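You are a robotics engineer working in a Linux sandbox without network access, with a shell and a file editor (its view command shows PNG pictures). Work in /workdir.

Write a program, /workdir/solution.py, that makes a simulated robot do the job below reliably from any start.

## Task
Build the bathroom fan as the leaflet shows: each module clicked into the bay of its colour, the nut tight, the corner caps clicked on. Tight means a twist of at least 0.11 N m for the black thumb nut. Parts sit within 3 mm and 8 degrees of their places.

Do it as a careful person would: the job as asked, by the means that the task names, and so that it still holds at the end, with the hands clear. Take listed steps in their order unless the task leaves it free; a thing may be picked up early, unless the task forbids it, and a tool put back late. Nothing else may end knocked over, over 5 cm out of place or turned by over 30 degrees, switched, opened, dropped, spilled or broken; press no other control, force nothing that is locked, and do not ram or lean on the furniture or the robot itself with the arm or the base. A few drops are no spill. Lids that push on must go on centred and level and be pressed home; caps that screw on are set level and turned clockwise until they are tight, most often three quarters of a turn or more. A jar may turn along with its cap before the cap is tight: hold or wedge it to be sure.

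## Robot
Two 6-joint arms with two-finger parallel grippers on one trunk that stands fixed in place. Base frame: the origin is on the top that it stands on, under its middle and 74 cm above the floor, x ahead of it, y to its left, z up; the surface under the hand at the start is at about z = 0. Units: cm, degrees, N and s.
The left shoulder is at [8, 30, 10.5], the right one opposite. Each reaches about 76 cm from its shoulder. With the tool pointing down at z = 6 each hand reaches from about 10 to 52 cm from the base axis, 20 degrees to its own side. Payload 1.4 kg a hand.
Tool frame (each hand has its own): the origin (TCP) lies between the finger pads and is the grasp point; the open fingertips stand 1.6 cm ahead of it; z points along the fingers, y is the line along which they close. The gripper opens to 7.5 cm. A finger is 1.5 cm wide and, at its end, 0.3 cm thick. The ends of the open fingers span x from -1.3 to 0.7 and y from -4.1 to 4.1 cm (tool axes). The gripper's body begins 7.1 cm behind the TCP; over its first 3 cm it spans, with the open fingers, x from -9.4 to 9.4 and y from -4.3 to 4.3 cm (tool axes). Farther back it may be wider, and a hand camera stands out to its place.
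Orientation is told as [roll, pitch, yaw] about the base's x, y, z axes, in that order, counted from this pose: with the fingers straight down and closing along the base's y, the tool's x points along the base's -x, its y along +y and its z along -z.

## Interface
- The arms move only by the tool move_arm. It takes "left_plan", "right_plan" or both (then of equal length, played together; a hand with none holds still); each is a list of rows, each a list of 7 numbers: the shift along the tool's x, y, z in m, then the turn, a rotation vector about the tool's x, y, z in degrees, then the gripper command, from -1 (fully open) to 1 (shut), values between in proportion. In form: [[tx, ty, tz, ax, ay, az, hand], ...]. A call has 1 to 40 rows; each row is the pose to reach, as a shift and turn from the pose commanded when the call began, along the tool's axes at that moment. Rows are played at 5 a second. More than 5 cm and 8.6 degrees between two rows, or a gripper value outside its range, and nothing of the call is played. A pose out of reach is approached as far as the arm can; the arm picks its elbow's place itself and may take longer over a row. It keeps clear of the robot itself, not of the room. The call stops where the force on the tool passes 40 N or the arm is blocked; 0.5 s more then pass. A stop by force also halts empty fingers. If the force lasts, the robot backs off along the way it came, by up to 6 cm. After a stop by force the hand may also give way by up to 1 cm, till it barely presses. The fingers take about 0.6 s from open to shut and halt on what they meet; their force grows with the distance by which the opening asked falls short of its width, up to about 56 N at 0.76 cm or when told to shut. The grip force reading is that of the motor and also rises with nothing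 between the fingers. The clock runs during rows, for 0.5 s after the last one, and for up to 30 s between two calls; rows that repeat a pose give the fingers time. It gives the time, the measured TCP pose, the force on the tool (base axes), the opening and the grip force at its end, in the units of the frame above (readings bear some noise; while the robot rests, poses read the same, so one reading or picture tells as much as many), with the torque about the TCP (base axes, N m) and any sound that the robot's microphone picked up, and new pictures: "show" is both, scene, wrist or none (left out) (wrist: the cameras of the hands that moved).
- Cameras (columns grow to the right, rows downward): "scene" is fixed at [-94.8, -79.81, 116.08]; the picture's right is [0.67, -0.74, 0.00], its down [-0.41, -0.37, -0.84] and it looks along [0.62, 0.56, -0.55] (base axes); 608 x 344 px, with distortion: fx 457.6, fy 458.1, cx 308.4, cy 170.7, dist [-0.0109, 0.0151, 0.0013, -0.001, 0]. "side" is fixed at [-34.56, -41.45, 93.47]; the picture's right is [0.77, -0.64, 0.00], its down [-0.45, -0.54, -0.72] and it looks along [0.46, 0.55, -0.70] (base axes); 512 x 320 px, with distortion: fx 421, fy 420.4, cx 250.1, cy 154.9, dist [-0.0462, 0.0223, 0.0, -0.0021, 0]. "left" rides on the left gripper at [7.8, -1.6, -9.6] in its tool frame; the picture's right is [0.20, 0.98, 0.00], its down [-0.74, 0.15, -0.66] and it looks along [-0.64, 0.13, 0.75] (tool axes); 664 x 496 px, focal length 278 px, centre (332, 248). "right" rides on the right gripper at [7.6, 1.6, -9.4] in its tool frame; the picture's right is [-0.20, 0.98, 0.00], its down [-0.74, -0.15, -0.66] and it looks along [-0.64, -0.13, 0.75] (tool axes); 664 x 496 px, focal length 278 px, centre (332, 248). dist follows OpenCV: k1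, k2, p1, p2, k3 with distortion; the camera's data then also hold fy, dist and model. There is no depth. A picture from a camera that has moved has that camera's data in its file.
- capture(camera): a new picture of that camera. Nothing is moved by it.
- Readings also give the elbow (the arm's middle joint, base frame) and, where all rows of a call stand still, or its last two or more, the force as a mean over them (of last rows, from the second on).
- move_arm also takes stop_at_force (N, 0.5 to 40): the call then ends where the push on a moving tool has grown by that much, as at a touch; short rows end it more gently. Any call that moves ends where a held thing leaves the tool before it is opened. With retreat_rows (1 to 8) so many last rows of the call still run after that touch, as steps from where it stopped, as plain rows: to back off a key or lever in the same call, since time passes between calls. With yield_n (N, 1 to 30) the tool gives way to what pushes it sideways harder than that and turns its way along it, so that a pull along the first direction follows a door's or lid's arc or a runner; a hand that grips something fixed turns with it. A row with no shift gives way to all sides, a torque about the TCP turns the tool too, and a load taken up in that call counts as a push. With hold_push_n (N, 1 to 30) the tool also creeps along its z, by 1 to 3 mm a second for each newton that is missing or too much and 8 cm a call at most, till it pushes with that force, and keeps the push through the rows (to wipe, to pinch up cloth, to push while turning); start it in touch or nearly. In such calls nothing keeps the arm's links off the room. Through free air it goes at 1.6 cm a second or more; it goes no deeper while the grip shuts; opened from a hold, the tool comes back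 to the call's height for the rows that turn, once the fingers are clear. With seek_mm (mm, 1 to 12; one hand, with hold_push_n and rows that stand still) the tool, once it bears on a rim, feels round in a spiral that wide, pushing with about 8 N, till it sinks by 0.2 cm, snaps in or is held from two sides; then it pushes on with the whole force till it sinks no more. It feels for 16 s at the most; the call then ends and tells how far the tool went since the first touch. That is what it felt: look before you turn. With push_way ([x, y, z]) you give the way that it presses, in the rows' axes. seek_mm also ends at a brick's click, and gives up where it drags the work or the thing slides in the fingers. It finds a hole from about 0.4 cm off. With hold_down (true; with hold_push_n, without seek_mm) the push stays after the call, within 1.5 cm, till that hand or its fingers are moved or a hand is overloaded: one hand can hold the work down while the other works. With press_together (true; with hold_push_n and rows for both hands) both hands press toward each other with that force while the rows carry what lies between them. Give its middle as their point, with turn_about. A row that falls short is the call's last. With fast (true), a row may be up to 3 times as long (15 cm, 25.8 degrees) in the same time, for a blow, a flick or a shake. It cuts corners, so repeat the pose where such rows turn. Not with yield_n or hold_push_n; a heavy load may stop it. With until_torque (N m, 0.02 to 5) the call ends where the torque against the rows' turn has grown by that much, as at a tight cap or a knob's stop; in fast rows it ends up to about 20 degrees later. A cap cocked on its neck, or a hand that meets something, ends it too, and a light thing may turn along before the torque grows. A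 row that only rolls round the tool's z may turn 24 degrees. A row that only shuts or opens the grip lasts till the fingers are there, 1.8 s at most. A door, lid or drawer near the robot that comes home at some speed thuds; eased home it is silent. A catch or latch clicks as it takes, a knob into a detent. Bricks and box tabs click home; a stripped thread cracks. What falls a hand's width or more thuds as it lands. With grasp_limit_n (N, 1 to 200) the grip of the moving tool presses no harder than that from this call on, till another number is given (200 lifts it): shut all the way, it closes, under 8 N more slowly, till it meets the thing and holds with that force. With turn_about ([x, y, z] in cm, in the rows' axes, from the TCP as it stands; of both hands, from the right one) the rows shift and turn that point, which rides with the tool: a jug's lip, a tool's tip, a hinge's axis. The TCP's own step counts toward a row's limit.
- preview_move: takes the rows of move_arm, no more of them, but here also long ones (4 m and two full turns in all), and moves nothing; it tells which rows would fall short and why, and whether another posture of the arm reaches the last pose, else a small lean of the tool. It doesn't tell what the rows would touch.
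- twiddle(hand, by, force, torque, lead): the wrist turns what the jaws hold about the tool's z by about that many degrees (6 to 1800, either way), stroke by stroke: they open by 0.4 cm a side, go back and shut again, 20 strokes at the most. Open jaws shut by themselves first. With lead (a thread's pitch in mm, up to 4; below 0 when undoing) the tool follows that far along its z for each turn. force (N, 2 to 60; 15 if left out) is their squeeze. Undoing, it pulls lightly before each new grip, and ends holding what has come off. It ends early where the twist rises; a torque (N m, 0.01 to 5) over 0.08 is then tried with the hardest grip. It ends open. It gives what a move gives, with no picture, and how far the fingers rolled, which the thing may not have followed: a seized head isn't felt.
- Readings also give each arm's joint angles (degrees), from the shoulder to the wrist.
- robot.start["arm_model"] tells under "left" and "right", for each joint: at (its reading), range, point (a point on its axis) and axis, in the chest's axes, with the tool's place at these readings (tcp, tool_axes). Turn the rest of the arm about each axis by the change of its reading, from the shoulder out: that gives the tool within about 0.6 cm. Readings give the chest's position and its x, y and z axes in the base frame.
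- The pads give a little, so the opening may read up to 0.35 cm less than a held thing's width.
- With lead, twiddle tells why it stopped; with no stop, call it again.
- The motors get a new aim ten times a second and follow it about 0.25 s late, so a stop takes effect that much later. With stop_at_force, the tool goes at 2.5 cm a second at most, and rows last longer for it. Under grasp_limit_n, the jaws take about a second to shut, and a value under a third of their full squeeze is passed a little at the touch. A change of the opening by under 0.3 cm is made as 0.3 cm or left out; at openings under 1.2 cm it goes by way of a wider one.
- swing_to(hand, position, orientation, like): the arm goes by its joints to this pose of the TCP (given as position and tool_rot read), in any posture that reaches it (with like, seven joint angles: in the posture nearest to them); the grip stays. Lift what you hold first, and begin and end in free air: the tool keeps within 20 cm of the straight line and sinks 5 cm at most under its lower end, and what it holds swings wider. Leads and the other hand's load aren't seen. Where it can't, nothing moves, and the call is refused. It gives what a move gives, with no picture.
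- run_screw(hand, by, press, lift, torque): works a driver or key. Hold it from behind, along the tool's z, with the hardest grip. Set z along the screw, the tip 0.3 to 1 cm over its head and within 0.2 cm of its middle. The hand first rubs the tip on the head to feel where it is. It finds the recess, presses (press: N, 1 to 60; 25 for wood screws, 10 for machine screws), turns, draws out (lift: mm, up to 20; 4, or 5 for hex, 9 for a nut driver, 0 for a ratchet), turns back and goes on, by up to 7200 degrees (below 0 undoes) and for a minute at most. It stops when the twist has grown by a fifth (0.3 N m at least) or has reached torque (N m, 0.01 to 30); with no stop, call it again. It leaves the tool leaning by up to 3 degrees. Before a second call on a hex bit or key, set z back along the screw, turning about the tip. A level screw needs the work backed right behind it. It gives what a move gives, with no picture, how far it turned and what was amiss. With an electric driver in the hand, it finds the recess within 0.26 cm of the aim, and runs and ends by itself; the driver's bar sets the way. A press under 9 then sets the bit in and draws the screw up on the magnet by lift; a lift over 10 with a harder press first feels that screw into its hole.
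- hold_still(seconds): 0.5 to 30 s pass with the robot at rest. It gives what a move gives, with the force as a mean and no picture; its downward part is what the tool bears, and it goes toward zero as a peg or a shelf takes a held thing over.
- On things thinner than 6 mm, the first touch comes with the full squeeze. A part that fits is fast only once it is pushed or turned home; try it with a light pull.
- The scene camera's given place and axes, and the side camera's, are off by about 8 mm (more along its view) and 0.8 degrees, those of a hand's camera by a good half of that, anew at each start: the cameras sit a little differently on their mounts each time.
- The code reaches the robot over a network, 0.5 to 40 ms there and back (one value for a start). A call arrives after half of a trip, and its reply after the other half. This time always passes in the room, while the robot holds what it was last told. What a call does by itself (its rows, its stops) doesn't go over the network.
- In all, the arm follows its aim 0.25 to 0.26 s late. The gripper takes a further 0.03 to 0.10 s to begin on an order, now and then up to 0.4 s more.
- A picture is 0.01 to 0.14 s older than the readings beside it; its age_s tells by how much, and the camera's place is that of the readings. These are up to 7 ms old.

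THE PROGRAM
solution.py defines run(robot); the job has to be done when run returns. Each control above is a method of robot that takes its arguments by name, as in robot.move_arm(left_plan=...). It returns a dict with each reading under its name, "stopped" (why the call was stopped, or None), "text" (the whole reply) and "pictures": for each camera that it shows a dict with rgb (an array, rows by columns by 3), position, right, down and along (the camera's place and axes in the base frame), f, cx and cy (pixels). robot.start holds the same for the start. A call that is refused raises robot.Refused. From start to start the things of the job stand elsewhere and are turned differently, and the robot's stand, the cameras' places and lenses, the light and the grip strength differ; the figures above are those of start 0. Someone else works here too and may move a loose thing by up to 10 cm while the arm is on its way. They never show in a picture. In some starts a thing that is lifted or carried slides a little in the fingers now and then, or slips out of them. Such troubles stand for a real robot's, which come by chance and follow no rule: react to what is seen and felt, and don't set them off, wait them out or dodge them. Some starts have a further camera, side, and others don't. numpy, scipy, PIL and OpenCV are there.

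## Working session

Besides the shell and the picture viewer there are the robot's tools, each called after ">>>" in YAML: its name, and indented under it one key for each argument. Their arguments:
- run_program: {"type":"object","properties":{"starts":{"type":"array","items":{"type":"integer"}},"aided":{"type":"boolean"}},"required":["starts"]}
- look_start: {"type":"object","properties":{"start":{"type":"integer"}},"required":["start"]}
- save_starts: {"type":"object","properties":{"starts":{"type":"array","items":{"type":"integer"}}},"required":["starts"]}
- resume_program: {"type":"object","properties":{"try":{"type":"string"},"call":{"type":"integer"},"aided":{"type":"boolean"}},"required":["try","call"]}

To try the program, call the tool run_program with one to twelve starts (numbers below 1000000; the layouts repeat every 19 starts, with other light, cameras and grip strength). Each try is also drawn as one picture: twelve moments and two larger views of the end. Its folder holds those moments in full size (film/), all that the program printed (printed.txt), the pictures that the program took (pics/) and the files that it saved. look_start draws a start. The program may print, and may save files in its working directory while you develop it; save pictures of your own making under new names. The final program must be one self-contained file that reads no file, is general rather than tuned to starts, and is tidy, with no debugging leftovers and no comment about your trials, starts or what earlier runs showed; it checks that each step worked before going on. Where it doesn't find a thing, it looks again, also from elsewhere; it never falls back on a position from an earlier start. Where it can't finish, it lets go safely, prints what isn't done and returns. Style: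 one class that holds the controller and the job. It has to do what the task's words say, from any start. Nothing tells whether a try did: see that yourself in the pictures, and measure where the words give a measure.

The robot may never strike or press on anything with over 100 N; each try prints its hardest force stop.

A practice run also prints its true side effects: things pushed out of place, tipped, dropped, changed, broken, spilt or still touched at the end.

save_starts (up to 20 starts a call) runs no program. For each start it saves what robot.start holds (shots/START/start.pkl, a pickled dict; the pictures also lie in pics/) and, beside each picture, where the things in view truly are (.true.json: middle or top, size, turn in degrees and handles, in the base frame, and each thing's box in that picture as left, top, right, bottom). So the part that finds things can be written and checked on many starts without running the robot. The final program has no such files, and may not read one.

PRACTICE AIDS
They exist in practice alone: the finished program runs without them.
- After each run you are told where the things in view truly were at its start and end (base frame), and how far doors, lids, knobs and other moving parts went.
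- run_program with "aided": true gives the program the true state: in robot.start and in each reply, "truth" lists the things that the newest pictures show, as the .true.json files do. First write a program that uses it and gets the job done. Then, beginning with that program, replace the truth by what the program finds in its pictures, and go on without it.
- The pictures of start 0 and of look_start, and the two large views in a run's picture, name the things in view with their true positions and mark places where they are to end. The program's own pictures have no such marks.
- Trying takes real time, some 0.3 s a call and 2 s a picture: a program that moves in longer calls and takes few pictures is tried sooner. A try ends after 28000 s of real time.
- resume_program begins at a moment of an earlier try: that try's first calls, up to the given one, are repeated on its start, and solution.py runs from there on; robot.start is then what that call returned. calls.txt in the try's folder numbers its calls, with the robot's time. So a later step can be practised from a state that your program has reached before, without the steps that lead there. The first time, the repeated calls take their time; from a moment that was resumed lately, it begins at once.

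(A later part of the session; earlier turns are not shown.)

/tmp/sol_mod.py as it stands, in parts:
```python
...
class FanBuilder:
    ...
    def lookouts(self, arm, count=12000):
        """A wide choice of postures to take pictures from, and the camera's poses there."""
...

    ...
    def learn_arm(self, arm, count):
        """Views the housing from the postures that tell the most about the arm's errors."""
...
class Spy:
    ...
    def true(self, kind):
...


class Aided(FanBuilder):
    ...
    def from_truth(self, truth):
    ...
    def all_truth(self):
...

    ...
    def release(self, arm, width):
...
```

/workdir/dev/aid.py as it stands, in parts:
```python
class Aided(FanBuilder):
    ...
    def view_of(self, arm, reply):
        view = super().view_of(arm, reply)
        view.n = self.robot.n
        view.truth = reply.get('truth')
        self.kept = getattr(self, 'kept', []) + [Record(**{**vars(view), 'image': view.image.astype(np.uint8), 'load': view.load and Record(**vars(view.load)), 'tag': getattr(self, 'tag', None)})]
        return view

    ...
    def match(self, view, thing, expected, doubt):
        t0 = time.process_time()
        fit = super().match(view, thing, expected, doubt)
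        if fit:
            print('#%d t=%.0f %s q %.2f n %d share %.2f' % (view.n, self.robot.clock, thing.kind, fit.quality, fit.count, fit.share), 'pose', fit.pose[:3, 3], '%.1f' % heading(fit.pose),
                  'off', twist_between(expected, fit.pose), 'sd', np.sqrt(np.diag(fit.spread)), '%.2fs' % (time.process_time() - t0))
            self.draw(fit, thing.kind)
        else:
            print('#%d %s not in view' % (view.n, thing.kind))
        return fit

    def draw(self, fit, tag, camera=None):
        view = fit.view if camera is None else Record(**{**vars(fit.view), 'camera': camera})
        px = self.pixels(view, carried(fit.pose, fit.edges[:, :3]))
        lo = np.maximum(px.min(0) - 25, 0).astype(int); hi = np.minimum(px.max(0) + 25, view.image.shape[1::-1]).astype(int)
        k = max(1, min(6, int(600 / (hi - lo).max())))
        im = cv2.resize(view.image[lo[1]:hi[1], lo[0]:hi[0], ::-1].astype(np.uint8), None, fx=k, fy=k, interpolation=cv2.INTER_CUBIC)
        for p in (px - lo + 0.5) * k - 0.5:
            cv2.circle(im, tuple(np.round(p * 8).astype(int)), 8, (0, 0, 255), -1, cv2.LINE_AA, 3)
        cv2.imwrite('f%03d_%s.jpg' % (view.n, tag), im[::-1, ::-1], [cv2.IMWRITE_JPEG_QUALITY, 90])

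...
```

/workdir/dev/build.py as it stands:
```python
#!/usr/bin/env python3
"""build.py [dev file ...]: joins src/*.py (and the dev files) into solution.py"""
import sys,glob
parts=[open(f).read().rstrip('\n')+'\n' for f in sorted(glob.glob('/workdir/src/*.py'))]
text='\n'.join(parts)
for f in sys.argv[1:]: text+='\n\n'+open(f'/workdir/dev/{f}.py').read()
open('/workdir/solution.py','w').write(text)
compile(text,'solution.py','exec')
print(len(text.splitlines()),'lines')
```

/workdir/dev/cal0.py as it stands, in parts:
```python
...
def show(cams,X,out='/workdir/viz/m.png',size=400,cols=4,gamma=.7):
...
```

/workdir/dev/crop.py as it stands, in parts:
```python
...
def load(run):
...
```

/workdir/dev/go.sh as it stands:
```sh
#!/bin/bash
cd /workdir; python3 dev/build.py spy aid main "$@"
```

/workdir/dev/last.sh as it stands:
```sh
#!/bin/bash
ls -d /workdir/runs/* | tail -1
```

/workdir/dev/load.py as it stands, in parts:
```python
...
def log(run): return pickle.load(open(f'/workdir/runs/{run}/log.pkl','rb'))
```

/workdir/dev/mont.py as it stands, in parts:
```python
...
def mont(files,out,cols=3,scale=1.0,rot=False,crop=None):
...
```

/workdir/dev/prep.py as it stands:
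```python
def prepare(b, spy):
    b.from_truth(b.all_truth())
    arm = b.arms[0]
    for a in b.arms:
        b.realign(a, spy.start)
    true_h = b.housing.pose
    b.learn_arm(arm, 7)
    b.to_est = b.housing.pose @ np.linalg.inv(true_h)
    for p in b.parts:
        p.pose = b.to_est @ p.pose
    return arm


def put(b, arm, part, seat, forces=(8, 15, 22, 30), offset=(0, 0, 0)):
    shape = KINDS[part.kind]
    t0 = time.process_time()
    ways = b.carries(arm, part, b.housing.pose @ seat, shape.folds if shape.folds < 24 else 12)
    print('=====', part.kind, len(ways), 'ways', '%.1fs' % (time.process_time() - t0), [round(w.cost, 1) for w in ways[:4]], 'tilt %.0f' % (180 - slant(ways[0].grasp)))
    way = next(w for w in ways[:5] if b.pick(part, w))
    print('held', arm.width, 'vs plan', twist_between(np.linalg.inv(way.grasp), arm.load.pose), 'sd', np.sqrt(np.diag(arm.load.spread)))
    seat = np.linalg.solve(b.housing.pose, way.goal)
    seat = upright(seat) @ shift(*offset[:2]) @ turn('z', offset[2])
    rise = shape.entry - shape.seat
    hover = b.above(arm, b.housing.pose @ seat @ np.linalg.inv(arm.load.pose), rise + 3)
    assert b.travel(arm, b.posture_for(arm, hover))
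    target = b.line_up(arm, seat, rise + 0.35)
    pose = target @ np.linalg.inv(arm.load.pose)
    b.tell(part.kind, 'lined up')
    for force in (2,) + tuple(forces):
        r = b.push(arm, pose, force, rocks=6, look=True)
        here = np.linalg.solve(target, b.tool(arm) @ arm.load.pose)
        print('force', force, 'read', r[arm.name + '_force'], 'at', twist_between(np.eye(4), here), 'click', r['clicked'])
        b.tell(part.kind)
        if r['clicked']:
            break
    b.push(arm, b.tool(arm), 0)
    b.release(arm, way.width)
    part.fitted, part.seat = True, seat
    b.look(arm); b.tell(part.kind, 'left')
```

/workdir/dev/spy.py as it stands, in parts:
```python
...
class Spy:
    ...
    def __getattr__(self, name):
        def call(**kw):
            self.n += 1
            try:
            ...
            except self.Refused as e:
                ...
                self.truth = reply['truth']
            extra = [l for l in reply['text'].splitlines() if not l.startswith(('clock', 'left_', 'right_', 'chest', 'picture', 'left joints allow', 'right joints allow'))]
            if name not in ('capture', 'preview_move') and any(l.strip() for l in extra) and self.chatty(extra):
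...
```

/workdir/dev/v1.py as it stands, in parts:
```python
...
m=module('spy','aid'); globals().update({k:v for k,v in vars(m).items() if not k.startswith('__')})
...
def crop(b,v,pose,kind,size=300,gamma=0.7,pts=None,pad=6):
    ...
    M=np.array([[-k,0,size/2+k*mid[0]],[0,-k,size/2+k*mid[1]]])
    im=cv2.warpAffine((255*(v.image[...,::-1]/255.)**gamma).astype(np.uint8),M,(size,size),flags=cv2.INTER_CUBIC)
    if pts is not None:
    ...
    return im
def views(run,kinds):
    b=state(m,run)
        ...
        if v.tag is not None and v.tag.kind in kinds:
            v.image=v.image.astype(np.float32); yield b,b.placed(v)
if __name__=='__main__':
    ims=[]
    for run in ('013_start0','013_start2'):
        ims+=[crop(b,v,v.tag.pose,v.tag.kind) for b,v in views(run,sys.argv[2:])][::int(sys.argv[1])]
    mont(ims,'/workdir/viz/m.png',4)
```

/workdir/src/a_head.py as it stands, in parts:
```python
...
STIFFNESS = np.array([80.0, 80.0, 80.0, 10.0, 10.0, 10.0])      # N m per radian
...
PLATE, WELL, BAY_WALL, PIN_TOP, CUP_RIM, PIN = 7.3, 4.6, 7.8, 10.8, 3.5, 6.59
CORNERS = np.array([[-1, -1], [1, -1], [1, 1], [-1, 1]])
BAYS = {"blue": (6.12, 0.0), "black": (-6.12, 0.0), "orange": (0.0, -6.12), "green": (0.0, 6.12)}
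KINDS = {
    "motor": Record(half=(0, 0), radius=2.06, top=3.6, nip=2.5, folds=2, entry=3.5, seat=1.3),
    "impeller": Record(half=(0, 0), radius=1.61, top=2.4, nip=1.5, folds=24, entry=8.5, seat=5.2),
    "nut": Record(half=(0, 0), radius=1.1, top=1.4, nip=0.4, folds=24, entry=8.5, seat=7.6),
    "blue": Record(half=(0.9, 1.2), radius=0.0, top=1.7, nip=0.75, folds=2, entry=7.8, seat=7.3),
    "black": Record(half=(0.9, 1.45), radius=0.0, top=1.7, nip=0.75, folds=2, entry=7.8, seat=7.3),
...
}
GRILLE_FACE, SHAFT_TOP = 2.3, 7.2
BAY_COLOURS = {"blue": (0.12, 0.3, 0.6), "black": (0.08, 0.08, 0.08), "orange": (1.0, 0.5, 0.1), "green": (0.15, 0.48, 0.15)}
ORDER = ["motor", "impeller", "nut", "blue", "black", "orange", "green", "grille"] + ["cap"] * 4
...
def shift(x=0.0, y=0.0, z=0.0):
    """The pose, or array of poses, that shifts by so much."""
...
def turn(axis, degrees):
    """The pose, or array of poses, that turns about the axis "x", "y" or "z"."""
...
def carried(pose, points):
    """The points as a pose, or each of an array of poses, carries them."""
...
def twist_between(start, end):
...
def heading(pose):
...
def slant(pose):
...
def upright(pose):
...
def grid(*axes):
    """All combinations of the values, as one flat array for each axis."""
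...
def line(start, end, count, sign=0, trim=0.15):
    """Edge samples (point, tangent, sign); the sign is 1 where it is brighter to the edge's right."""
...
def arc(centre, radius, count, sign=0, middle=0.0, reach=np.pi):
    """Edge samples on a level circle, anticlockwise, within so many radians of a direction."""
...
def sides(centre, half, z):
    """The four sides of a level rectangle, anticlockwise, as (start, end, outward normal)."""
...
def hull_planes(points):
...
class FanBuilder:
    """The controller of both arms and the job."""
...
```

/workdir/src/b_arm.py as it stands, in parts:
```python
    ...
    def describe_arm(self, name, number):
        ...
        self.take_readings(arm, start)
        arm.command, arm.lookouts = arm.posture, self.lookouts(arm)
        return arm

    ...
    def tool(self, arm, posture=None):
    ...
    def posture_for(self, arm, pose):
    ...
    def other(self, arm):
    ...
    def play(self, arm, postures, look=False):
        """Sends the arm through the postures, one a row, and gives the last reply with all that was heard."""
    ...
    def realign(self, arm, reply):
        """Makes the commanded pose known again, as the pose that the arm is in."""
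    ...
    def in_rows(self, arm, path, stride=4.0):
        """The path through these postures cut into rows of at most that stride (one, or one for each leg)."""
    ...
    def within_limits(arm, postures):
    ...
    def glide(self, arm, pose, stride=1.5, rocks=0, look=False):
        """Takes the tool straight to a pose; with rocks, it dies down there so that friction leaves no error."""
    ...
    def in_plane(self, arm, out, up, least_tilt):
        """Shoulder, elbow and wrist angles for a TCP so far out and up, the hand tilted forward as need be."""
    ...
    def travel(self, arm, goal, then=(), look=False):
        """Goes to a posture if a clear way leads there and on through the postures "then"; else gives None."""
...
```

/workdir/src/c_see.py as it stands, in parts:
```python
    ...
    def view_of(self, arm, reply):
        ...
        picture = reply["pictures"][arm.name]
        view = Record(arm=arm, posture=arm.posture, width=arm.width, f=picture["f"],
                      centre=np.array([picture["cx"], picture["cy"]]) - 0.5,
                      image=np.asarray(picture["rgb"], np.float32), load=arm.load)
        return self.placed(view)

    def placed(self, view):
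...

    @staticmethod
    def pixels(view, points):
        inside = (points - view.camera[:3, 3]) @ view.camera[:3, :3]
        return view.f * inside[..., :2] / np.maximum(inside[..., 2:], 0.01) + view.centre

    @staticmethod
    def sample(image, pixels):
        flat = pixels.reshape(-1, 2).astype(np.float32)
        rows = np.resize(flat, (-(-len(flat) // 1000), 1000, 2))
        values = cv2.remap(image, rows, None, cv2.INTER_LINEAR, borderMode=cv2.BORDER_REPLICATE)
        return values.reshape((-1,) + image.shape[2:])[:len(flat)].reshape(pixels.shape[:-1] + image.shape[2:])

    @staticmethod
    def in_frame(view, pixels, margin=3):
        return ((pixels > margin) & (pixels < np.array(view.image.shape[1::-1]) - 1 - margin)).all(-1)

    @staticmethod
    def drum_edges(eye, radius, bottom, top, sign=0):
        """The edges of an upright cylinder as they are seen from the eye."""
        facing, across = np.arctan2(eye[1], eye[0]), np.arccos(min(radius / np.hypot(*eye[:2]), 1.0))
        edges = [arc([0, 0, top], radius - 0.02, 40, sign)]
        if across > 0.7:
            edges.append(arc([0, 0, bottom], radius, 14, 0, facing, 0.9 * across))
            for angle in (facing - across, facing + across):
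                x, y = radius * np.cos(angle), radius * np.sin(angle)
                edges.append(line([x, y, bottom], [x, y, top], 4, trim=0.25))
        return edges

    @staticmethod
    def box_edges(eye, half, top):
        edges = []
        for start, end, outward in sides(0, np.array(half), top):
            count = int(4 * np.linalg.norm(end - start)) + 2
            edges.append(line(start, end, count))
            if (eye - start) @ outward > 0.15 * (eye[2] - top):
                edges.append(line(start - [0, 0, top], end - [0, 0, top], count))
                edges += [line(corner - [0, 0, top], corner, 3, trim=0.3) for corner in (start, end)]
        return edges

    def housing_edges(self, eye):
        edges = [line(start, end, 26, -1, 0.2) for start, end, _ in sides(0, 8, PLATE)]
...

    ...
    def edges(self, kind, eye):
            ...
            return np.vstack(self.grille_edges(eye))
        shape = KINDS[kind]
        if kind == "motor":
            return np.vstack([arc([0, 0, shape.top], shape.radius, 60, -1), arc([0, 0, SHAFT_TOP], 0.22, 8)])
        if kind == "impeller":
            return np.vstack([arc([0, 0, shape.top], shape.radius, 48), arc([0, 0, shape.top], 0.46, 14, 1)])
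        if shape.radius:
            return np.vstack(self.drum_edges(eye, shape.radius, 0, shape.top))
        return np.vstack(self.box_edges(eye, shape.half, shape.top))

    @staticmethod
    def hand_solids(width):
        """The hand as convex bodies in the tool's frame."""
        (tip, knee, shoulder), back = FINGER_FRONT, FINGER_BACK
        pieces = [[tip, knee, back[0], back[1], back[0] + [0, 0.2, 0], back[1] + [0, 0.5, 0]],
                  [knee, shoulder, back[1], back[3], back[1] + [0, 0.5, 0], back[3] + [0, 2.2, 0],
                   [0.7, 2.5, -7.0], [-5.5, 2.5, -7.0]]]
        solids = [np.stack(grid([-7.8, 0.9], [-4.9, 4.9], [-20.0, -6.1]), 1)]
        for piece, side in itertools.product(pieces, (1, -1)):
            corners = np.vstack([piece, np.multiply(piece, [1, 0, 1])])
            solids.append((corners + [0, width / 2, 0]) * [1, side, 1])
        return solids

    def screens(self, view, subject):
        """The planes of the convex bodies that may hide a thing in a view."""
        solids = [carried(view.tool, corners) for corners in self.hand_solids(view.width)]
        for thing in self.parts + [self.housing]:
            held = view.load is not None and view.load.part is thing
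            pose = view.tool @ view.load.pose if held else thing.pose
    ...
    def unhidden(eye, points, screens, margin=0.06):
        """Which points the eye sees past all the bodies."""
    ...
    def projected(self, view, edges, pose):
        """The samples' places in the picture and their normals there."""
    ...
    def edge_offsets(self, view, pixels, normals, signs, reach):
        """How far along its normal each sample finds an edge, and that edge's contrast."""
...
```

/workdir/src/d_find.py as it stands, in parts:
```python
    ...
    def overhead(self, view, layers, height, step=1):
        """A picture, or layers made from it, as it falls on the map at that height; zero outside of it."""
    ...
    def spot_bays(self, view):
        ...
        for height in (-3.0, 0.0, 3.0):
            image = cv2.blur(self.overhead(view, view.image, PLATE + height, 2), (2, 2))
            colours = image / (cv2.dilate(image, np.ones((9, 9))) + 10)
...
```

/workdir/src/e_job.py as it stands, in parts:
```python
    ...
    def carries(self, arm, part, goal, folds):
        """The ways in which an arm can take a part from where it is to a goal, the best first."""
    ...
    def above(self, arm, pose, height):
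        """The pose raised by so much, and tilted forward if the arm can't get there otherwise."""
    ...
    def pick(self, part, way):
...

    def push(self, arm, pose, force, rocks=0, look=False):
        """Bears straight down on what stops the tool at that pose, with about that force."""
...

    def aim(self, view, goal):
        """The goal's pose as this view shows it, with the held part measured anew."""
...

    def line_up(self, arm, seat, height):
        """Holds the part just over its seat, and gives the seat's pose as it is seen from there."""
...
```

```bash
cd /workdir; python3 - <<'E'
p='/workdir/src/c_see.py'
s=open(p).read()
s=s.replace('''        view = Record(arm=arm, posture=arm.posture, width=arm.width, f=picture["f"],
                      centre=np.array([picture["cx"], picture["cy"]]) - 0.5,
                      image=np.asarray(picture["rgb"], np.float32), load=arm.load)
        return self.placed(view)
''','''        rgb = np.asarray(picture["rgb"], np.float32)
        return self.placed(Record(arm=arm, posture=arm.posture, width=arm.width, load=arm.load, f=picture["f"],
                                  centre=np.array([picture["cx"], picture["cy"]]) - 0.5, rgb=rgb, image=self.vivid(rgb)))

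    @staticmethod
    def vivid(rgb):
        """The picture with its shadows lifted and its colours made stronger, so that faint edges show."""
        lifted = 255 * (rgb / 255) ** 0.7
        return 2 * lifted - lifted.mean(2, keepdims=True)
''')
a=s.index('    @staticmethod\n    def drum_edges'); b=s.index('    def housing_edges')
s=s[:a]+'''    @staticmethod
    def drum_edges(eye, radius, top, rims, sign=0):
        """The edges of an upright cylinder; its far rim, near rim and foot, if given, have radii of their own."""
        facing, across = np.arctan2(eye[1], eye[0]), np.arccos(min(radius / np.hypot(*eye[:2]), 0.9))
        edges = [arc([0, 0, top], rims[0], 24, sign, facing + np.pi, np.pi - across),
                 arc([0, 0, top], rims[1], 12, 0, facing, across)]
        edges += [arc([0, 0, 0], foot, 14, sign, facing, 0.9 * across) for foot in rims[2:]]
        for side in (1, -1) if across > 0.7 else ():
            x, y = radius * np.cos(facing + side * across), radius * np.sin(facing + side * across)
            edges.append(line([x, y, top - 1.3], [x, y, top], 4, side * sign))
        return edges

    @staticmethod
    def box_edges(eye, centre, half, top, sign=0, chamfer=0.0):
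        """The outline of a box."""
        edges = []
        upper, lower = list(sides(centre, half, top)), list(sides(centre, half - chamfer, 0))
        facing = [(eye - start) @ outward > 0 for start, _, outward in upper]
        for k in range(4):
            start, end, _ = lower[k] if facing[k] else upper[k]
            edges.append(line(start, end, int(4 * np.linalg.norm(end - start)) + 2, sign))
            if facing[k] != facing[k - 1]:
                edges.append(line(lower[k][0], upper[k][0], 4, sign if facing[k - 1] else -sign, 0.25))
        return edges

    @staticmethod
    def past_drum(eye, points, radius, top):
        """Which points beside an upright cylinder the eye sees past it."""
        way = points + (eye - points) * np.linspace(0, 1, 12)[:, None, None] * (top - points[:, 2:]) / (eye[2] - points[:, 2:])
        return (np.hypot(way[..., 0], way[..., 1]) > radius).all(0)

    def motor_edges(self, eye):
        facing, across = np.arctan2(eye[1], eye[0]), np.arccos(min(2.06 / np.hypot(*eye[:2]), 0.9))
        edges = self.drum_edges(eye, 2.08, 3.55, (1.99, 2.02, 2.06))
        edges += [arc([0, 0, z], 2.07, 16, 0, facing, 0.85 * across) for z in COPPER_BAND]
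        for side in (1, -1):
            lug = np.vstack(self.box_edges(eye, np.array([side * LUG.middle, 0]), LUG.half, LUG.top, 1))
            edges.append(lug[self.past_drum(eye, lug[:, :3], 2.0, 3.6)])
        return edges

'''+s[b:]
a=s.index('        shape = KINDS[kind]\n        if kind == "motor"'); b=s.index('    @staticmethod\n    def hand_solids')
s=s[:a]+'''        if kind == "motor":
            return np.vstack(self.motor_edges(eye))
        if kind == "impeller":
            near = np.arctan2(eye[1], eye[0])
            return np.vstack(self.drum_edges(eye, 1.62, 2.4, (1.6, 1.6))
                             + [arc([0, 0, 2.4], 0.465, 7, 1, near, 1.4), arc([0, 0, 2.4], 0.37, 7, 1, near + np.pi, 1.4)])
        if kind == "nut":
            return np.vstack(self.drum_edges(eye, 1.1, 1.4, (1.07, 1.065, 1.01), 1))
        if kind == "cap":
            return np.vstack(self.drum_edges(eye, 0.775, 1.4, (0.758, 0.773, 0.73)))
        return np.vstack(self.box_edges(eye, 0, np.array(KINDS[kind].half) - 0.025, KINDS[kind].top, int(kind == "black"), 0.03))

    def turned_to_lugs(self, view, pose):
        """The motor's pose, turned so that its lugs lie where the view is darkest."""
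        yaws = np.arange(0, 360, 2.0)
        face = np.stack(grid([2.2, 2.4], [-0.1, 0.1], [0.3, 0.7, 1.1]), 1)
        points = carried(turn("z", yaws), face).reshape(-1, 3)
        seen = self.past_drum(np.linalg.solve(pose, view.camera[:, 3])[:3], points, 2.1, 3.6)
        points = carried(pose, points)
        seen &= self.unhidden(view.camera[:3, 3], points, [hull_planes(carried(view.tool, corners))
                                                           for corners in self.hand_solids(view.width)])
        shade = np.log(self.sample(view.rgb, self.pixels(view, points)).max(1) + 8)
        darkness = np.where(seen, np.median(shade[seen]) - shade - 0.3, 0).reshape(2, len(yaws) // 2, -1).sum((0, 2))
        return pose @ turn("z", yaws[np.argmax(darkness)])

'''+s[b:]
open(p,'w').write(s)
p='/workdir/src/a_head.py'
s=open(p).read()
s=s.replace('GRILLE_FACE, SHAFT_TOP = 2.3, 7.2\n','GRILLE_FACE, SHAFT_TOP, COPPER_BAND = 2.3, 7.2, (1.11, 2.465)\nLUG = Record(middle=2.26, half=np.array([0.19, 0.2]), top=1.4)\n')
open(p,'w').write(s)
p='/workdir/src/d_find.py'
s=open(p).read()
s=s.replace("self.overhead(view, view.image, PLATE","self.overhead(view, view.rgb, PLATE")
open(p,'w').write(s)
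p='/workdir/dev/aid.py'
s=open(p).read()
s=s.replace("'image': view.image.astype(np.uint8),","'image': None, 'rgb': view.rgb.astype(np.uint8),").replace("cv2.resize(view.image[lo[1]","cv2.resize(view.rgb[lo[1]")
open(p,'w').write(s)
p='/workdir/dev/v1.py'
s=open(p).read()
s=s.replace("(v.image[...,::-1]/255.)","(v.rgb[...,::-1]/255.)").replace("v.image=v.image.astype(np.float32); yield b,b.placed(v)","yield b,ready(b,v)")
s=s.replace("def views(","def ready(b,v):\n    v.rgb=(v.rgb if hasattr(v,'rgb') else v.image).astype(np.float32); v.image=b.vivid(v.rgb); return b.placed(v)\ndef views(")
open(p,'w').write(s)
E
cd dev; cat > v3.py <<'E'
from v1 import *
data=[x for run in ('013_start0','013_start2') for x in views(run,['motor'])]
def test(show=False):
    R=[];ims=[];Q=[]
    for b,v in data:
        p=v.tag.pose; others=b.parts; b.parts=[]
        f=FanBuilder.match(b,v,v.tag,p@turn('z',40),np.diag([.3,.3,.1,.3,.3,.1])**2)
        p2=b.turned_to_lugs(v,f.pose)
        f=FanBuilder.match(b,v,v.tag,p2,np.diag([.05,.05,.1,.3,.3,4])**2)
        R.append([(heading(x)-heading(p)+90)%180-90 for x in (p2,f.pose)]+[f.spread[5,5]**.5,f.quality])
        lug=f.edges[np.hypot(*f.edges[:,:2].T)>2.1]; px,n=b.projected(v,lug,f.pose); o,c=b.edge_offsets(v,px,n,lug[:,6],2); Q+=list(np.minimum(np.abs(o),1))
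        if show: ims.append(crop(b,v,f.pose,'motor',330,.7,f.edges[:,:3],pad=0))
    return np.array(R),np.mean(Q),ims
best=test()[1]
for it in range(2):
  for k in range(4):
    for d in ((.03,-.03) if k<3 else (.06,-.06)):
        def ch(d):
            if k==0: LUG.middle+=d/2; LUG.half[0]+=d/2
            if k==1: LUG.middle+=d/2; LUG.half[0]-=d/2
            if k==2: LUG.half[1]+=d
            if k==3: LUG.top+=d
        ch(d); q=test()[1]
        if q<best: best=q
        else: ch(-d)
R,q,ims=test(True); print(LUG,q); print(R.T); mont(ims[::3],'/workdir/viz/m.png',4)
E
python3 v3.py
```

```text
namespace(middle=2.1999999999999993, half=array([0.19, 0.2 ]), top=1.52) 0.43276305452273056
[[-2.   -2.    2.   -8.   -6.   -6.   -6.   -2.    0.    2.   -2.   -3.99  6.    2.   -2.   -2.   10.    0.   -0.    0.    0.    4.    8.   12.  ]
 [ 0.81  0.42 -0.63  1.62  1.24  1.17  1.11  0.88  1.9   1.37  0.64  0.65  1.76  1.16  1.77  1.72  1.62  1.01  1.46  0.44  0.65  0.32 -0.6  -1.18]
 [ 0.36  0.41  0.42  0.49  0.57  0.56  0.49  0.48  0.5   0.49  0.38  0.38  0.46  0.43  0.43  0.42  0.55  0.4   0.41  0.48  0.4   0.51  0.54  0.54]
 [ 0.86  0.78  0.81  0.83  0.84  0.75  0.85  0.84  0.74  0.62  0.82  0.84  0.82  0.79  0.88  0.83  0.81  0.83  0.82  0.75  0.79  0.76  0.85  0.8 ]]
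```

View /workdir/viz/m.png

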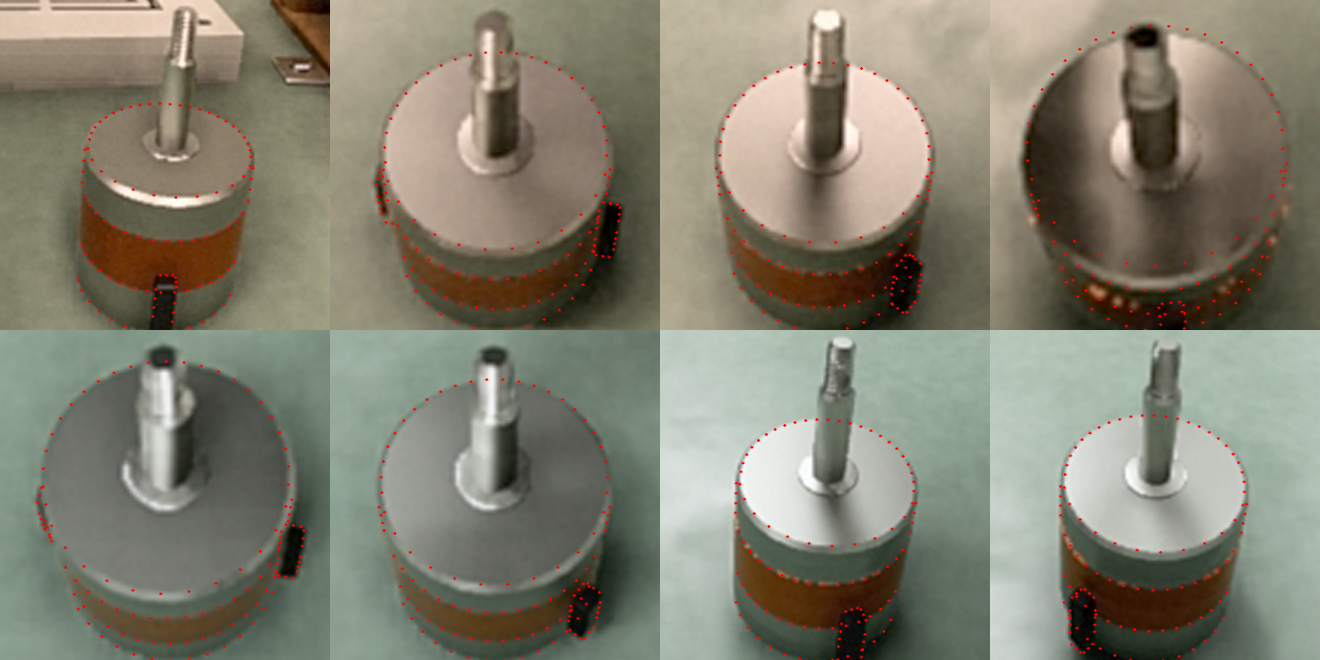

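```bash
cd /workdir; python3 - <<'E'
p='/workdir/src/a_head.py'
s=open(p).read()
s=s.replace('LUG = Record(middle=2.26, half=np.array([0.19, 0.2]), top=1.4)','LUG = Record(middle=2.21, half=np.array([0.2, 0.2]), top=1.5)')
open(p,'w').write(s)
p='/workdir/dev/aid.py'
s=open(p).read()
a=s.index("            print('#%d t=%.0f %s q"); b=s.index("            self.draw(fit, thing.kind)")
s=s[:a]+'''            tw = twist_between(expected, fit.pose)
            print('#%d %s q%.2f n%d off %s %s' % (view.n, thing.kind, fit.quality, fit.count, ' '.join('%.2f' % x for x in tw[:3]), ' '.join('%.1f' % x for x in tw[3:])))
'''+s[b:]
open(p,'w').write(s)
p='/workdir/dev/spy.py'
s=open(p).read()
s=s.replace("'left joints allow',","'head pan', 'left joints allow',")
open(p,'w').write(s)
p='/workdir/dev/prep.py'
s=open(p).read()
s=s.replace("[round(w.cost, 1) for w in ways[:4]]","'cost %.1f' % ways[0].cost")
s=s.replace("        p.pose = b.to_est @ p.pose","        p.pose = None if p.pose is None else b.to_est @ p.pose")
open(p,'w').write(s)
E
dev/go.sh prep ex8
```

```text
1346 lines
```

>>> run_program:
  starts: [0]
  aided: true

```text
start 0: the program ran to its end; ended at 132 s after 69 calls; force stops 0; side effects: none; picture: runs/014_start0/film.png
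truly, at the start (base frame, cm): fan motor middle [15.5, 42.9, 3.6], turned 175.0 degrees; grey impeller middle [20.5, 63.3, 1.2], turned 104.0 degrees; fan grille middle [32.7, 47.2, 1.9], turned -83.0 degrees; green timer module middle [18.1, -9.2, 0.9], turned -92.0 degrees; orange terminal block middle [30.6, 6.7, 0.9], turned 16.0 degrees; black capacitor middle [11.6, 6.5, 0.9], turned -110.0 degrees; blue damp sensor middle [29.2, -12.7, 0.9], turned -71.0 degrees; black thumb nut middle [7.8, 16.1, 0.7], turned 176.0 degrees; grey corner cap middle [18.1, 6.4, 0.7], turned -106.0 degrees; grey corner cap middle [26.0, 1.7, 0.7], turned 71.0 degrees; grey corner cap middle [30.5, 2.7, 0.7], turned -82.0 degrees; grey corner cap middle [28.5, 11.9, 0.7], turned 161.0 degrees; fan carton middle [52.0, -27.0, 8.5], turned -99.0 degrees; fan housing middle [26.5, 25.0, 5.9], turned -90.0 degrees; leaflet middle [57.6, 18.7, 13.3], turned -103.0 degrees
truly, at the end (base frame, cm): fan motor middle [26.6, 25.0, 5.4], turned 90.0 degrees; grey impeller middle [26.5, 24.9, 6.7], turned 29.0 degrees; fan grille middle [32.7, 47.2, 1.9], turned -83.0 degrees; green timer module middle [18.1, -9.2, 0.9], turned -92.0 degrees; orange terminal block middle [30.6, 6.7, 0.9], turned 16.0 degrees; black capacitor middle [11.6, 6.5, 0.9], turned -110.0 degrees; blue damp sensor middle [29.2, -12.7, 0.9], turned -71.0 degrees; black thumb nut middle [7.8, 16.1, 0.7], turned 176.0 degrees; grey corner cap middle [18.1, 6.4, 0.7], turned -106.0 degrees; grey corner cap middle [26.0, 1.7, 0.7], turned 71.0 degrees; grey corner cap middle [30.5, 2.7, 0.7], turned -82.0 degrees; grey corner cap middle [28.5, 11.9, 0.7], turned 161.0 degrees; fan housing middle [26.5, 25.0,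 5.9], turned -90.0 degrees; fan carton middle [52.0, -27.0, 8.5], turned -99.0 degrees; leaflet middle [57.6, 18.7, 13.3], turned -103.0 degrees
StopIteration
```

```bash
cd /workdir; sed -n '/=====/,$p' $(dev/last.sh)/dev.txt | cut -c1-170 | head -100
```

```text
===== motor 156 ways 0.0s cost 1.3 tilt 5
#22 motor q0.79 n95 off -0.11 0.13 -0.12 0.1 -0.1 1.5
#25 motor q0.83 n100 off 0.05 0.09 -0.18 -0.2 -0.2 0.4
#26 motor q0.80 n96 off 0.01 -0.03 -0.16 -0.1 -0.2 -0.5
#28 motor q0.80 n87 off 0.00 0.03 -0.06 -0.2 -0.5 1.1
held 4.09 vs plan [-0.   -0.    0.01  0.48  0.3  -0.72] sd [0.01 0.01 0.02 0.24 0.19 0.46]
#31 motor q0.76 n82 off -0.02 0.01 0.01 0.1 0.2 0.2
#31 housing q0.80 n226 off 0.04 -0.03 -0.12 -0.1 -0.1 0.0
#31 miss [0.07 0.07 3.48] [ 0.36 -0.13  0.27]
#32 motor q0.74 n81 off -0.01 -0.00 0.01 0.0 0.0 -0.0
#32 housing q0.67 n180 off 0.06 -0.05 -0.11 -0.0 -0.1 -0.1
#32 miss [0.05 0.2  2.41] [ 0.35 -0.09  0.04]
#33 motor q0.72 n79 off -0.01 0.00 0.01 0.0 0.1 0.0
#33 housing q0.76 n218 off 0.03 -0.02 -0.11 -0.0 -0.1 0.0
#33 miss [-0.05  0.05  2.51] [ 0.17 -0.03  0.05]
#34 motor q0.79 n86 off -0.00 0.00 0.01 0.0 -0.0 0.1
#34 housing q0.81 n228 off 0.08 -0.01 -0.08 -0.1 -0.2 0.0
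#34 miss [ 0.07 -0.03  2.56] [ 0.03 -0.18  0.12]
#35 motor q0.78 n85 off 0.00 -0.00 0.00 0.0 -0.0 -0.0
#35 housing q0.81 n229 off 0.08 0.00 -0.08 -0.1 -0.2 0.1
#35 miss [ 0.02 -0.06  2.53] [ 0.02 -0.02  0.  ]
#36 motor q0.78 n85 off -0.00 0.00 -0.00 0.0 -0.0 0.0
#36 housing q0.79 n225 off 0.06 -0.07 -0.11 -0.0 -0.2 -0.0
#36 miss [-0.   -0.03  2.58] [ 0.02 -0.01  0.07]
   TRUE lined up motor [26.5, 25.0, 7.5] yaw 87.0 tilt 1 z [3.9, 11.2]
force 2 read [-2.5, -1.0, 14.9] at [-0.01 -0.1   1.82 -1.37 -0.05  0.03] click False
   TRUE  motor [26.4, 24.9, 7.0] yaw 87.0 tilt 2 z [3.2, 10.7]
force 8 read [-3.7, -0.5, 20.3] at [-0.01 -0.06  1.71 -1.37  0.06 -0.08] click False
   TRUE  motor [26.4, 24.9, 6.9] yaw 87.0 tilt 3 z [3.2, 10.7]
force 15 read [-3.8, -1.8, 25.6] at [ 0.02  0.04  1.44 -1.17 -0.36 -0.13] click False
   TRUE  motor [26.4, 24.9, 6.9] yaw 87.0 tilt 3 z [3.1, 10.7]
force 22 read [-2.3, -1.3, 29.1] at [ 0.08  0.27  1.26 -0.57 -0.44 -0.21] click False
   TRUE  motor [26.4, 24.9, 6.9] yaw 87.0 tilt 4 z [3.1, 10.7]
force 30 read [1.3, 0.6, 22.9] at [ 0.03  0.17 -0.3   0.52  0.01 -0.32] click False
   TRUE  motor [26.5, 24.9, 5.4] yaw 90.0 tilt 1 z [1.8, 9.1]
   TRUE left motor [26.6, 25.0, 5.4] yaw 90.0 tilt 0 z [1.8, 9.0]
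===== impeller 1134 ways 0.1s cost 0.1 tilt 0
#47 impeller q0.98 n57 off -0.11 0.40 0.12 0.2 -0.1 0.6
#50 impeller q0.98 n57 off -0.06 0.06 0.08 0.3 -0.1 -0.0
#51 impeller q0.98 n57 off -0.04 -0.01 0.06 0.3 -0.1 -0.0
#52 impeller q0.98 n57 off 0.01 0.00 0.05 0.3 -0.1 -0.0
#54 impeller q0.95 n38 off -0.01 0.00 0.02 0.4 -0.3 0.0
held 3.08 vs plan [ 0.03  0.01 -0.06  0.07 -0.38 -0.02] sd [0.04 0.02 0.04 0.45 0.41 4.12]
#57 impeller q0.93 n37 off 0.00 -0.00 0.00 0.1 -0.1 0.0
#57 housing q0.98 n198 off 0.00 -0.06 -0.13 -0.2 0.1 -0.1
#57 miss [0.   0.06 4.68] [0.19 0.06 0.04]
#58 impeller q0.97 n39 off 0.01 0.00 -0.00 0.0 -0.2 0.0
#58 housing q0.92 n209 off 0.03 -0.08 -0.11 -0.2 -0.0 -0.1
#58 miss [0.02 0.03 3.61] [ 0.   -0.24  0.22]
   TRUE lined up impeller [26.4, 24.9, 10.2] yaw 29.0 tilt 1 z [8.9, 11.4]
force 2 read [0.6, 0.1, 2.6] at [ 0.1  -0.07  0.12 -0.15 -0.23 -0.08] click False
   TRUE  impeller [26.5, 24.9, 6.7] yaw 29.0 tilt 1 z [5.5, 7.9]
force 8 read [0.2, 1.0, 7.6] at [ 0.11 -0.12  0.04 -0.15 -0.09  0.03] click False
   TRUE  impeller [26.5, 24.9, 6.7] yaw 29.0 tilt 0 z [5.5, 7.9]
force 15 read [-2.7, 1.0, 12.7] at [ 0.15 -0.1  -0.02 -0.22 -0.3  -0.08] click False
   TRUE  impeller [26.5, 24.9, 6.7] yaw 29.0 tilt 1 z [5.5, 7.9]
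force 22 read [0.7, 1.6, 19.7] at [ 0.08 -0.15 -0.07 -0.3  -0.08 -0.27] click False
   TRUE  impeller [26.5, 24.9, 6.7] yaw 29.0 tilt 0 z [5.5, 7.9]
force 30 read [-1.1, -0.1, 26.6] at [ 0.09 -0.09 -0.18 -0.29 -0.23 -0.08] click False
   TRUE  impeller [26.5, 24.9, 6.7] yaw 29.0 tilt 0 z [5.5, 7.9]
   TRUE left impeller [26.5, 24.9, 6.7] yaw 29.0 tilt 0 z [5.5, 7.9]
===== blue 4 ways 0.0s cost 3.0 tilt 10
Traceback (most recent call last):
  File "solution.py", line 1290, in run
    main(b, spy)
    ~~~~^^^^^^^^
  File "solution.py", line 1346, in main
    put(b, arm, part, shift(*BAYS[part.kind], PLATE))
    ~~~^^^^^^^^^^^^^^^^^^^^^^^^^^^^^^^^^^^^^^^^^^^^^^
  File "solution.py", line 1316, in put
    way = next(w for w in ways[:5] if b.pick(part, w))
StopIteration
```

```bash
cd /workdir; python3 dev/mont.py shots/5/pics/000_scene.png shots/9/pics/000_scene.png shots/11/pics/000_scene.png shots/0/pics/000_side.png -c 2; grep -A17 -E "== start (5|9|11) " layouts.txt | grep -E "==|leaflet|carton|housing" | cut -c1-130
```

```text
== start 5 L [39.67, 29.51, 11.29] [-0.5, 1.1, 0.0] R [38.71, -22.11, 11.94] [0.0, 1.9, 0.0] chest [-0.0, 0.01, 10.5] sh [6.0, 30.
     leaflet [37.3, -34.8, 13.3] [42.0, 19.3, 26.5] -178.0 0 
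     fan housing [35.0, 3.5, 5.9] [16.0, 16.0, 9.8] 180.0 0 
== start 6 L [39.76, 29.45, 10.8] [-0.6, 0.8, 0.0] R [38.86, -22.1, 12.42] [-0.2, 0.9, 0.3] chest [0.01, 0.01, 10.49] sh [6.0, 30.
== start 9 L [39.59, 29.53, 11.35] [-0.4, 1.2, 0.3] R [15.96, -54.06, 11.92] [-0.4, 0.4, -0.1] chest [0.0, -0.0, 10.5] sh [6.0, 30
     leaflet [1.3, -53.2, 13.3] [42.0, 19.3, 26.5] 134.0 0 
     fan housing [27.2, -29.3, 5.9] [16.0, 16.0, 9.8] 135.0 0 
== start 10 L [39.77, 29.54, 12.41] [-0.5, 0.9, 0.2] R [38.91, -22.21, 12.85] [-0.4, -0.1, 0.1] chest [0.01, -0.01, 10.5] sh [6.0,
== start 11 L [39.75, 29.55, 11.26] [-0.5, 0.8, 0.2] R [39.74, -29.51, 11.9] [0.4, 1.8, -0.2] chest [-0.0, -0.01, 10.5] sh [6.0, 3
     fan housing [35.0, 3.5, 5.9] [16.0, 16.0, 9.8] -180.0 0 
== start 12 L [39.72, 29.58, 12.41] [-0.3, 0.9, 0.1] R [38.82, -22.25, 13.27] [-0.6, -1.1, -0.2] chest [0.01, -0.0, 10.48] sh [6.0
```

View /workdir/viz/m.png

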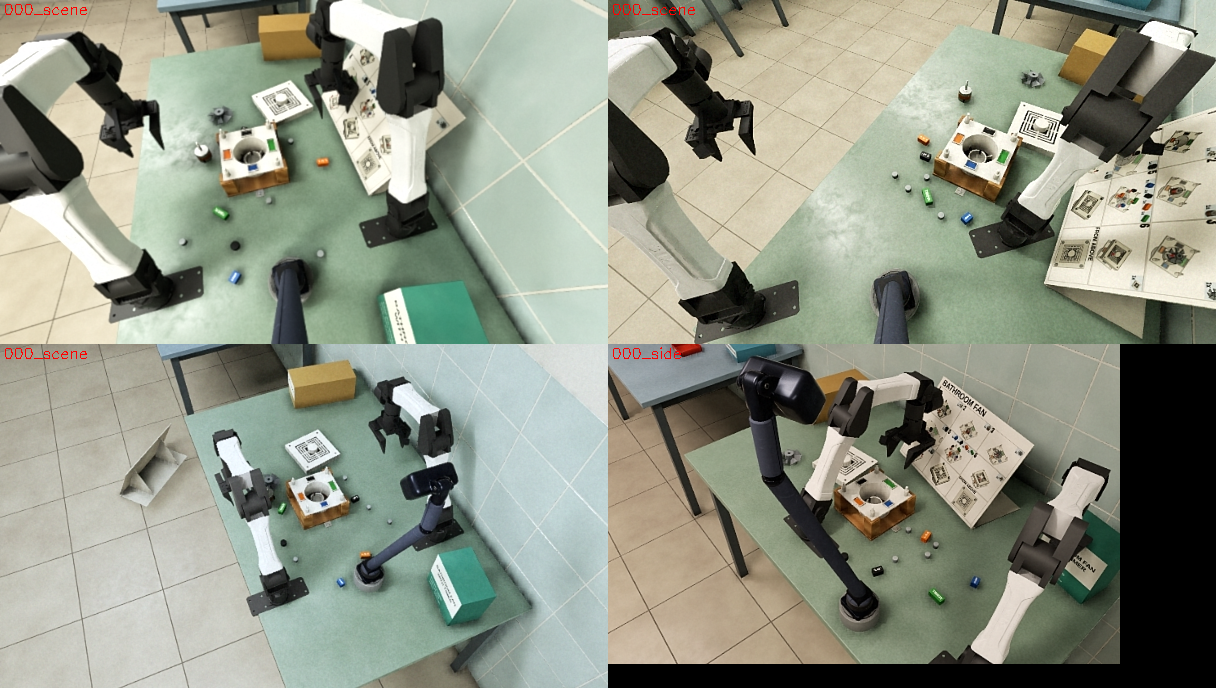

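```bash
cd /workdir; python3 - <<'E'
p='/workdir/src/b_arm.py'
s=open(p).read()
s+='''
    def tuck(self, arm):
        """Draws an arm up and in, on the bearing that it had at the start, where it is out of the way."""
        posture = np.r_[arm.home, self.in_plane(arm, 23.0, 31.0, 0.0), 0, 0]
        if np.abs(posture - arm.command).max() > 1:
            self.travel(arm, posture)
'''
s=s.replace("arm.command, arm.lookouts = arm.posture, self.lookouts(arm)","arm.command, arm.home, arm.lookouts = arm.posture, arm.posture[0], self.lookouts(arm)")
open(p,'w').write(s)
p='/workdir/src/e_job.py'
s=open(p).read()
a=s.index('    def push(self'); b=s.index('    def aim(self')
s=s[:a]+'''    def push(self, arm, pose, force, rocks=0, swivel=0.0, look=False):
        """Bears straight down with about that force on what stops the tool at that pose, rocking and swivelling."""
        posture = self.posture_for(arm, pose)
        point = (pose @ arm.load.pose)[:3, 3] if arm.load else pose[:3, 3] + 1.5 * pose[:3, 2]
        jacobian = self.jacobian(arm, posture, point)
        goal = posture + arm.trim - np.degrees(np.degrees(jacobian[2]) / 100 * force / STIFFNESS)
        quiver, about = self.quiver(arm, posture, point), np.linalg.lstsq(jacobian, np.eye(6)[5], rcond=1e-3)[0]
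        rows = self.in_rows(arm, [arm.command, goal], 0.35)
        rows = [row + quiver * 0.6 * (-1) ** k * bool(rocks) for k, row in enumerate(rows)]
        for k in range(rocks):
            fading = 1 - k / rocks
            rows.append(goal + quiver * 1.2 * fading * (-1) ** k + about * swivel * fading ** 0.5 * np.sin(k * np.pi / 4))
        return self.play(arm, self.within_limits(arm, np.array(rows + [goal])), look)

'''+s[b:]
s=s.replace("folds=2, entry=3.5, seat=1.3","folds=2, entry=3.5, seat=1.8")
open(p,'w').write(s)
p='/workdir/src/a_head.py'
s=open(p).read()
s=s.replace("folds=2, entry=3.5, seat=1.3","folds=2, entry=3.5, seat=1.8").replace("entry=8.5, seat=5.2","entry=9.0, seat=5.5").replace("entry=8.5, seat=7.6","entry=9.0, seat=7.9")
open(p,'w').write(s)
E
cat > dev/prep.py <<'E'
def prepare(b, spy, k=0):
    b.from_truth(b.all_truth())
    arm = b.arms[k]
    for a in b.arms:
        b.realign(a, spy.start)
    b.tuck(b.other(arm))
    true_h = b.housing.pose
    b.learn_arm(arm, 7)
    b.to_est = b.housing.pose @ np.linalg.inv(true_h)
    for p in b.parts:
        p.pose = None if p.pose is None else b.to_est @ p.pose
    return arm


def fetch(b, arm, part, seat):
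    shape = KINDS[part.kind]
    ways = b.carries(arm, part, b.housing.pose @ seat, min(shape.folds, 12))
    print('=====', part.kind, len(ways), 'ways', 'cost %.1f' % ways[0].cost, 'tilt %.0f' % (180 - slant(ways[0].grasp)))
    way = next(w for w in ways[:5] if b.pick(part, w))
    print('held', arm.width, 'vs plan', twist_between(np.linalg.inv(way.grasp), arm.load.pose))
    seat = upright(np.linalg.solve(b.housing.pose, way.goal))
    hover = b.above(arm, b.housing.pose @ seat @ np.linalg.inv(arm.load.pose), shape.entry - shape.seat + 3)
    assert b.travel(arm, b.posture_for(arm, hover))
    return way, seat


def report(b, arm, target, r, tag):
    here = twist_between(np.eye(4), np.linalg.solve(target, b.tool(arm) @ arm.load.pose))
    t = b.robot.true(arm.load.part.kind)
    t = max(t, key=lambda t: t['centre'][2]) if t else None
    print('  ', tag, 'F', r[arm.name + '_force'], 'at', here, 'CLICK' * r['clicked'], t and (t['centre'], t['yaw'], t['tilt'], t['foot_top_z'][0]))
    return here


def put(b, arm, part, seat, forces=(6, 9, 12, 16, 22, 30), offsets=((0, 0, 0),)):
    shape = KINDS[part.kind]
    way, seat = fetch(b, arm, part, seat)
    rise = shape.entry - shape.seat
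    for offset in offsets:
        off = shift(*offset[:2]) @ turn('z', offset[2])
        target = b.line_up(arm, seat @ off, rise + 0.35)
        pose = lambda z: target @ shift(z=z) @ np.linalg.inv(arm.load.pose)
        target0 = target @ np.linalg.inv(off)
        here = report(b, arm, target0, b.push(arm, pose(max(0, rise - 0.5)), 1, rocks=6, look=True), 'touch %s' % (offset,))
        if here[2] > rise - 0.25:
            here = report(b, arm, target0, b.push(arm, pose(rise - 0.3), 4, rocks=16, swivel=5, look=True), 'wiggle')
        if offset is not offsets[-1]:
            b.glide(arm, pose(rise + 0.6))
    for force in (2,) + tuple(forces):
        r = b.push(arm, pose(0), force, rocks=6, look=True)
        report(b, arm, target, r, 'force %d' % force)
        if r['clicked']:
            break
    b.push(arm, b.tool(arm), 0)
    b.release(arm, way.width)
    part.fitted, part.seat = True, seat
E
cat > dev/ex8.py <<'E'
def main(b, spy):
    b.quiet = True
    arm = prepare(b, spy)
    for part in b.parts[:2]:
        put(b, arm, part, shift(z=KINDS[part.kind].seat), forces=(10,))
    for part in b.parts[3:7]:
        put(b, arm, part, shift(*BAYS[part.kind], PLATE), offsets=[(0.3, 0, 0), (0, -0.2, 0), (0.12, 0.12, 0), (0, 0, 4), (0, 0, 0)] if part.kind in ('blue', 'green') else [(0, 0, 0)])
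    put(b, arm, b.parts[7], shift(z=7.3))
    for part, xy in zip(b.parts[8:], PIN * CORNERS):
        put(b, arm, part, shift(*xy, 9.6))
E
dev/go.sh prep ex8
```

```text
1374 lines
```

>>> run_program:
  starts: [0]
  aided: true

```text
start 0: the program ran to its end; ended at 750 s after 335 calls; force stops 0; side effects: none; picture: runs/015_start0/film.png
truly, at the start (base frame, cm): fan motor middle [15.5, 42.9, 3.6], turned 175.0 degrees; grey impeller middle [20.5, 63.3, 1.2], turned 104.0 degrees; fan grille middle [32.7, 47.2, 1.9], turned -83.0 degrees; green timer module middle [18.1, -9.2, 0.9], turned -92.0 degrees; orange terminal block middle [30.6, 6.7, 0.9], turned 16.0 degrees; black capacitor middle [11.6, 6.5, 0.9], turned -110.0 degrees; blue damp sensor middle [29.2, -12.7, 0.9], turned -71.0 degrees; black thumb nut middle [7.8, 16.1, 0.7], turned 176.0 degrees; grey corner cap middle [18.1, 6.4, 0.7], turned -106.0 degrees; grey corner cap middle [26.0, 1.7, 0.7], turned 71.0 degrees; grey corner cap middle [30.5, 2.7, 0.7], turned -82.0 degrees; grey corner cap middle [28.5, 11.9, 0.7], turned 161.0 degrees; fan carton middle [52.0, -27.0, 8.5], turned -99.0 degrees; fan housing middle [26.5, 25.0, 5.9], turned -90.0 degrees; leaflet middle [57.6, 18.7, 13.3], turned -103.0 degrees
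truly, at the end (base frame, cm): fan motor middle [26.6, 25.0, 5.4], turned 88.0 degrees; grey impeller middle [26.5, 24.9, 6.7], turned 29.0 degrees; fan grille middle [26.6, 24.9, 9.5], turned -90.0 degrees; green timer module middle [32.7, 25.0, 8.4], turned -90.0 degrees; orange terminal block middle [20.4, 24.9, 8.4], turned 90.0 degrees; black capacitor middle [26.6, 31.1, 8.3], turned -91.0 degrees; blue damp sensor middle [26.6, 18.9, 8.4], turned -90.0 degrees; black thumb nut middle [7.8, 16.1, 0.7], turned 176.0 degrees; grey corner cap middle [20.0, 31.6, 10.5], turned -30.0 degrees; grey corner cap middle [20.0, 18.4, 10.5], turned 90.0 degrees; grey corner cap middle [33.2, 18.4, 10.5], turned -59.0 degrees; grey corner cap middle [33.2, 31.6, 10.5], turned -120.0 degrees; fan housing middle [26.6, 25.0, 5.9], turned -90.0 degrees; leaflet middle [57.6, 18.7, 13.3], turned -103.0 degrees; fan carton middle [52.0, -27.0, 8.5], turned -99.0 degrees
   force 30 F [-1.1, -0.7, 25.9] at [-0.18 -0.08 -0.26 -0.47  0.22 -0.05]  ([20.0, 31.6, 10.5], -30.0, 0, 9.8)
```

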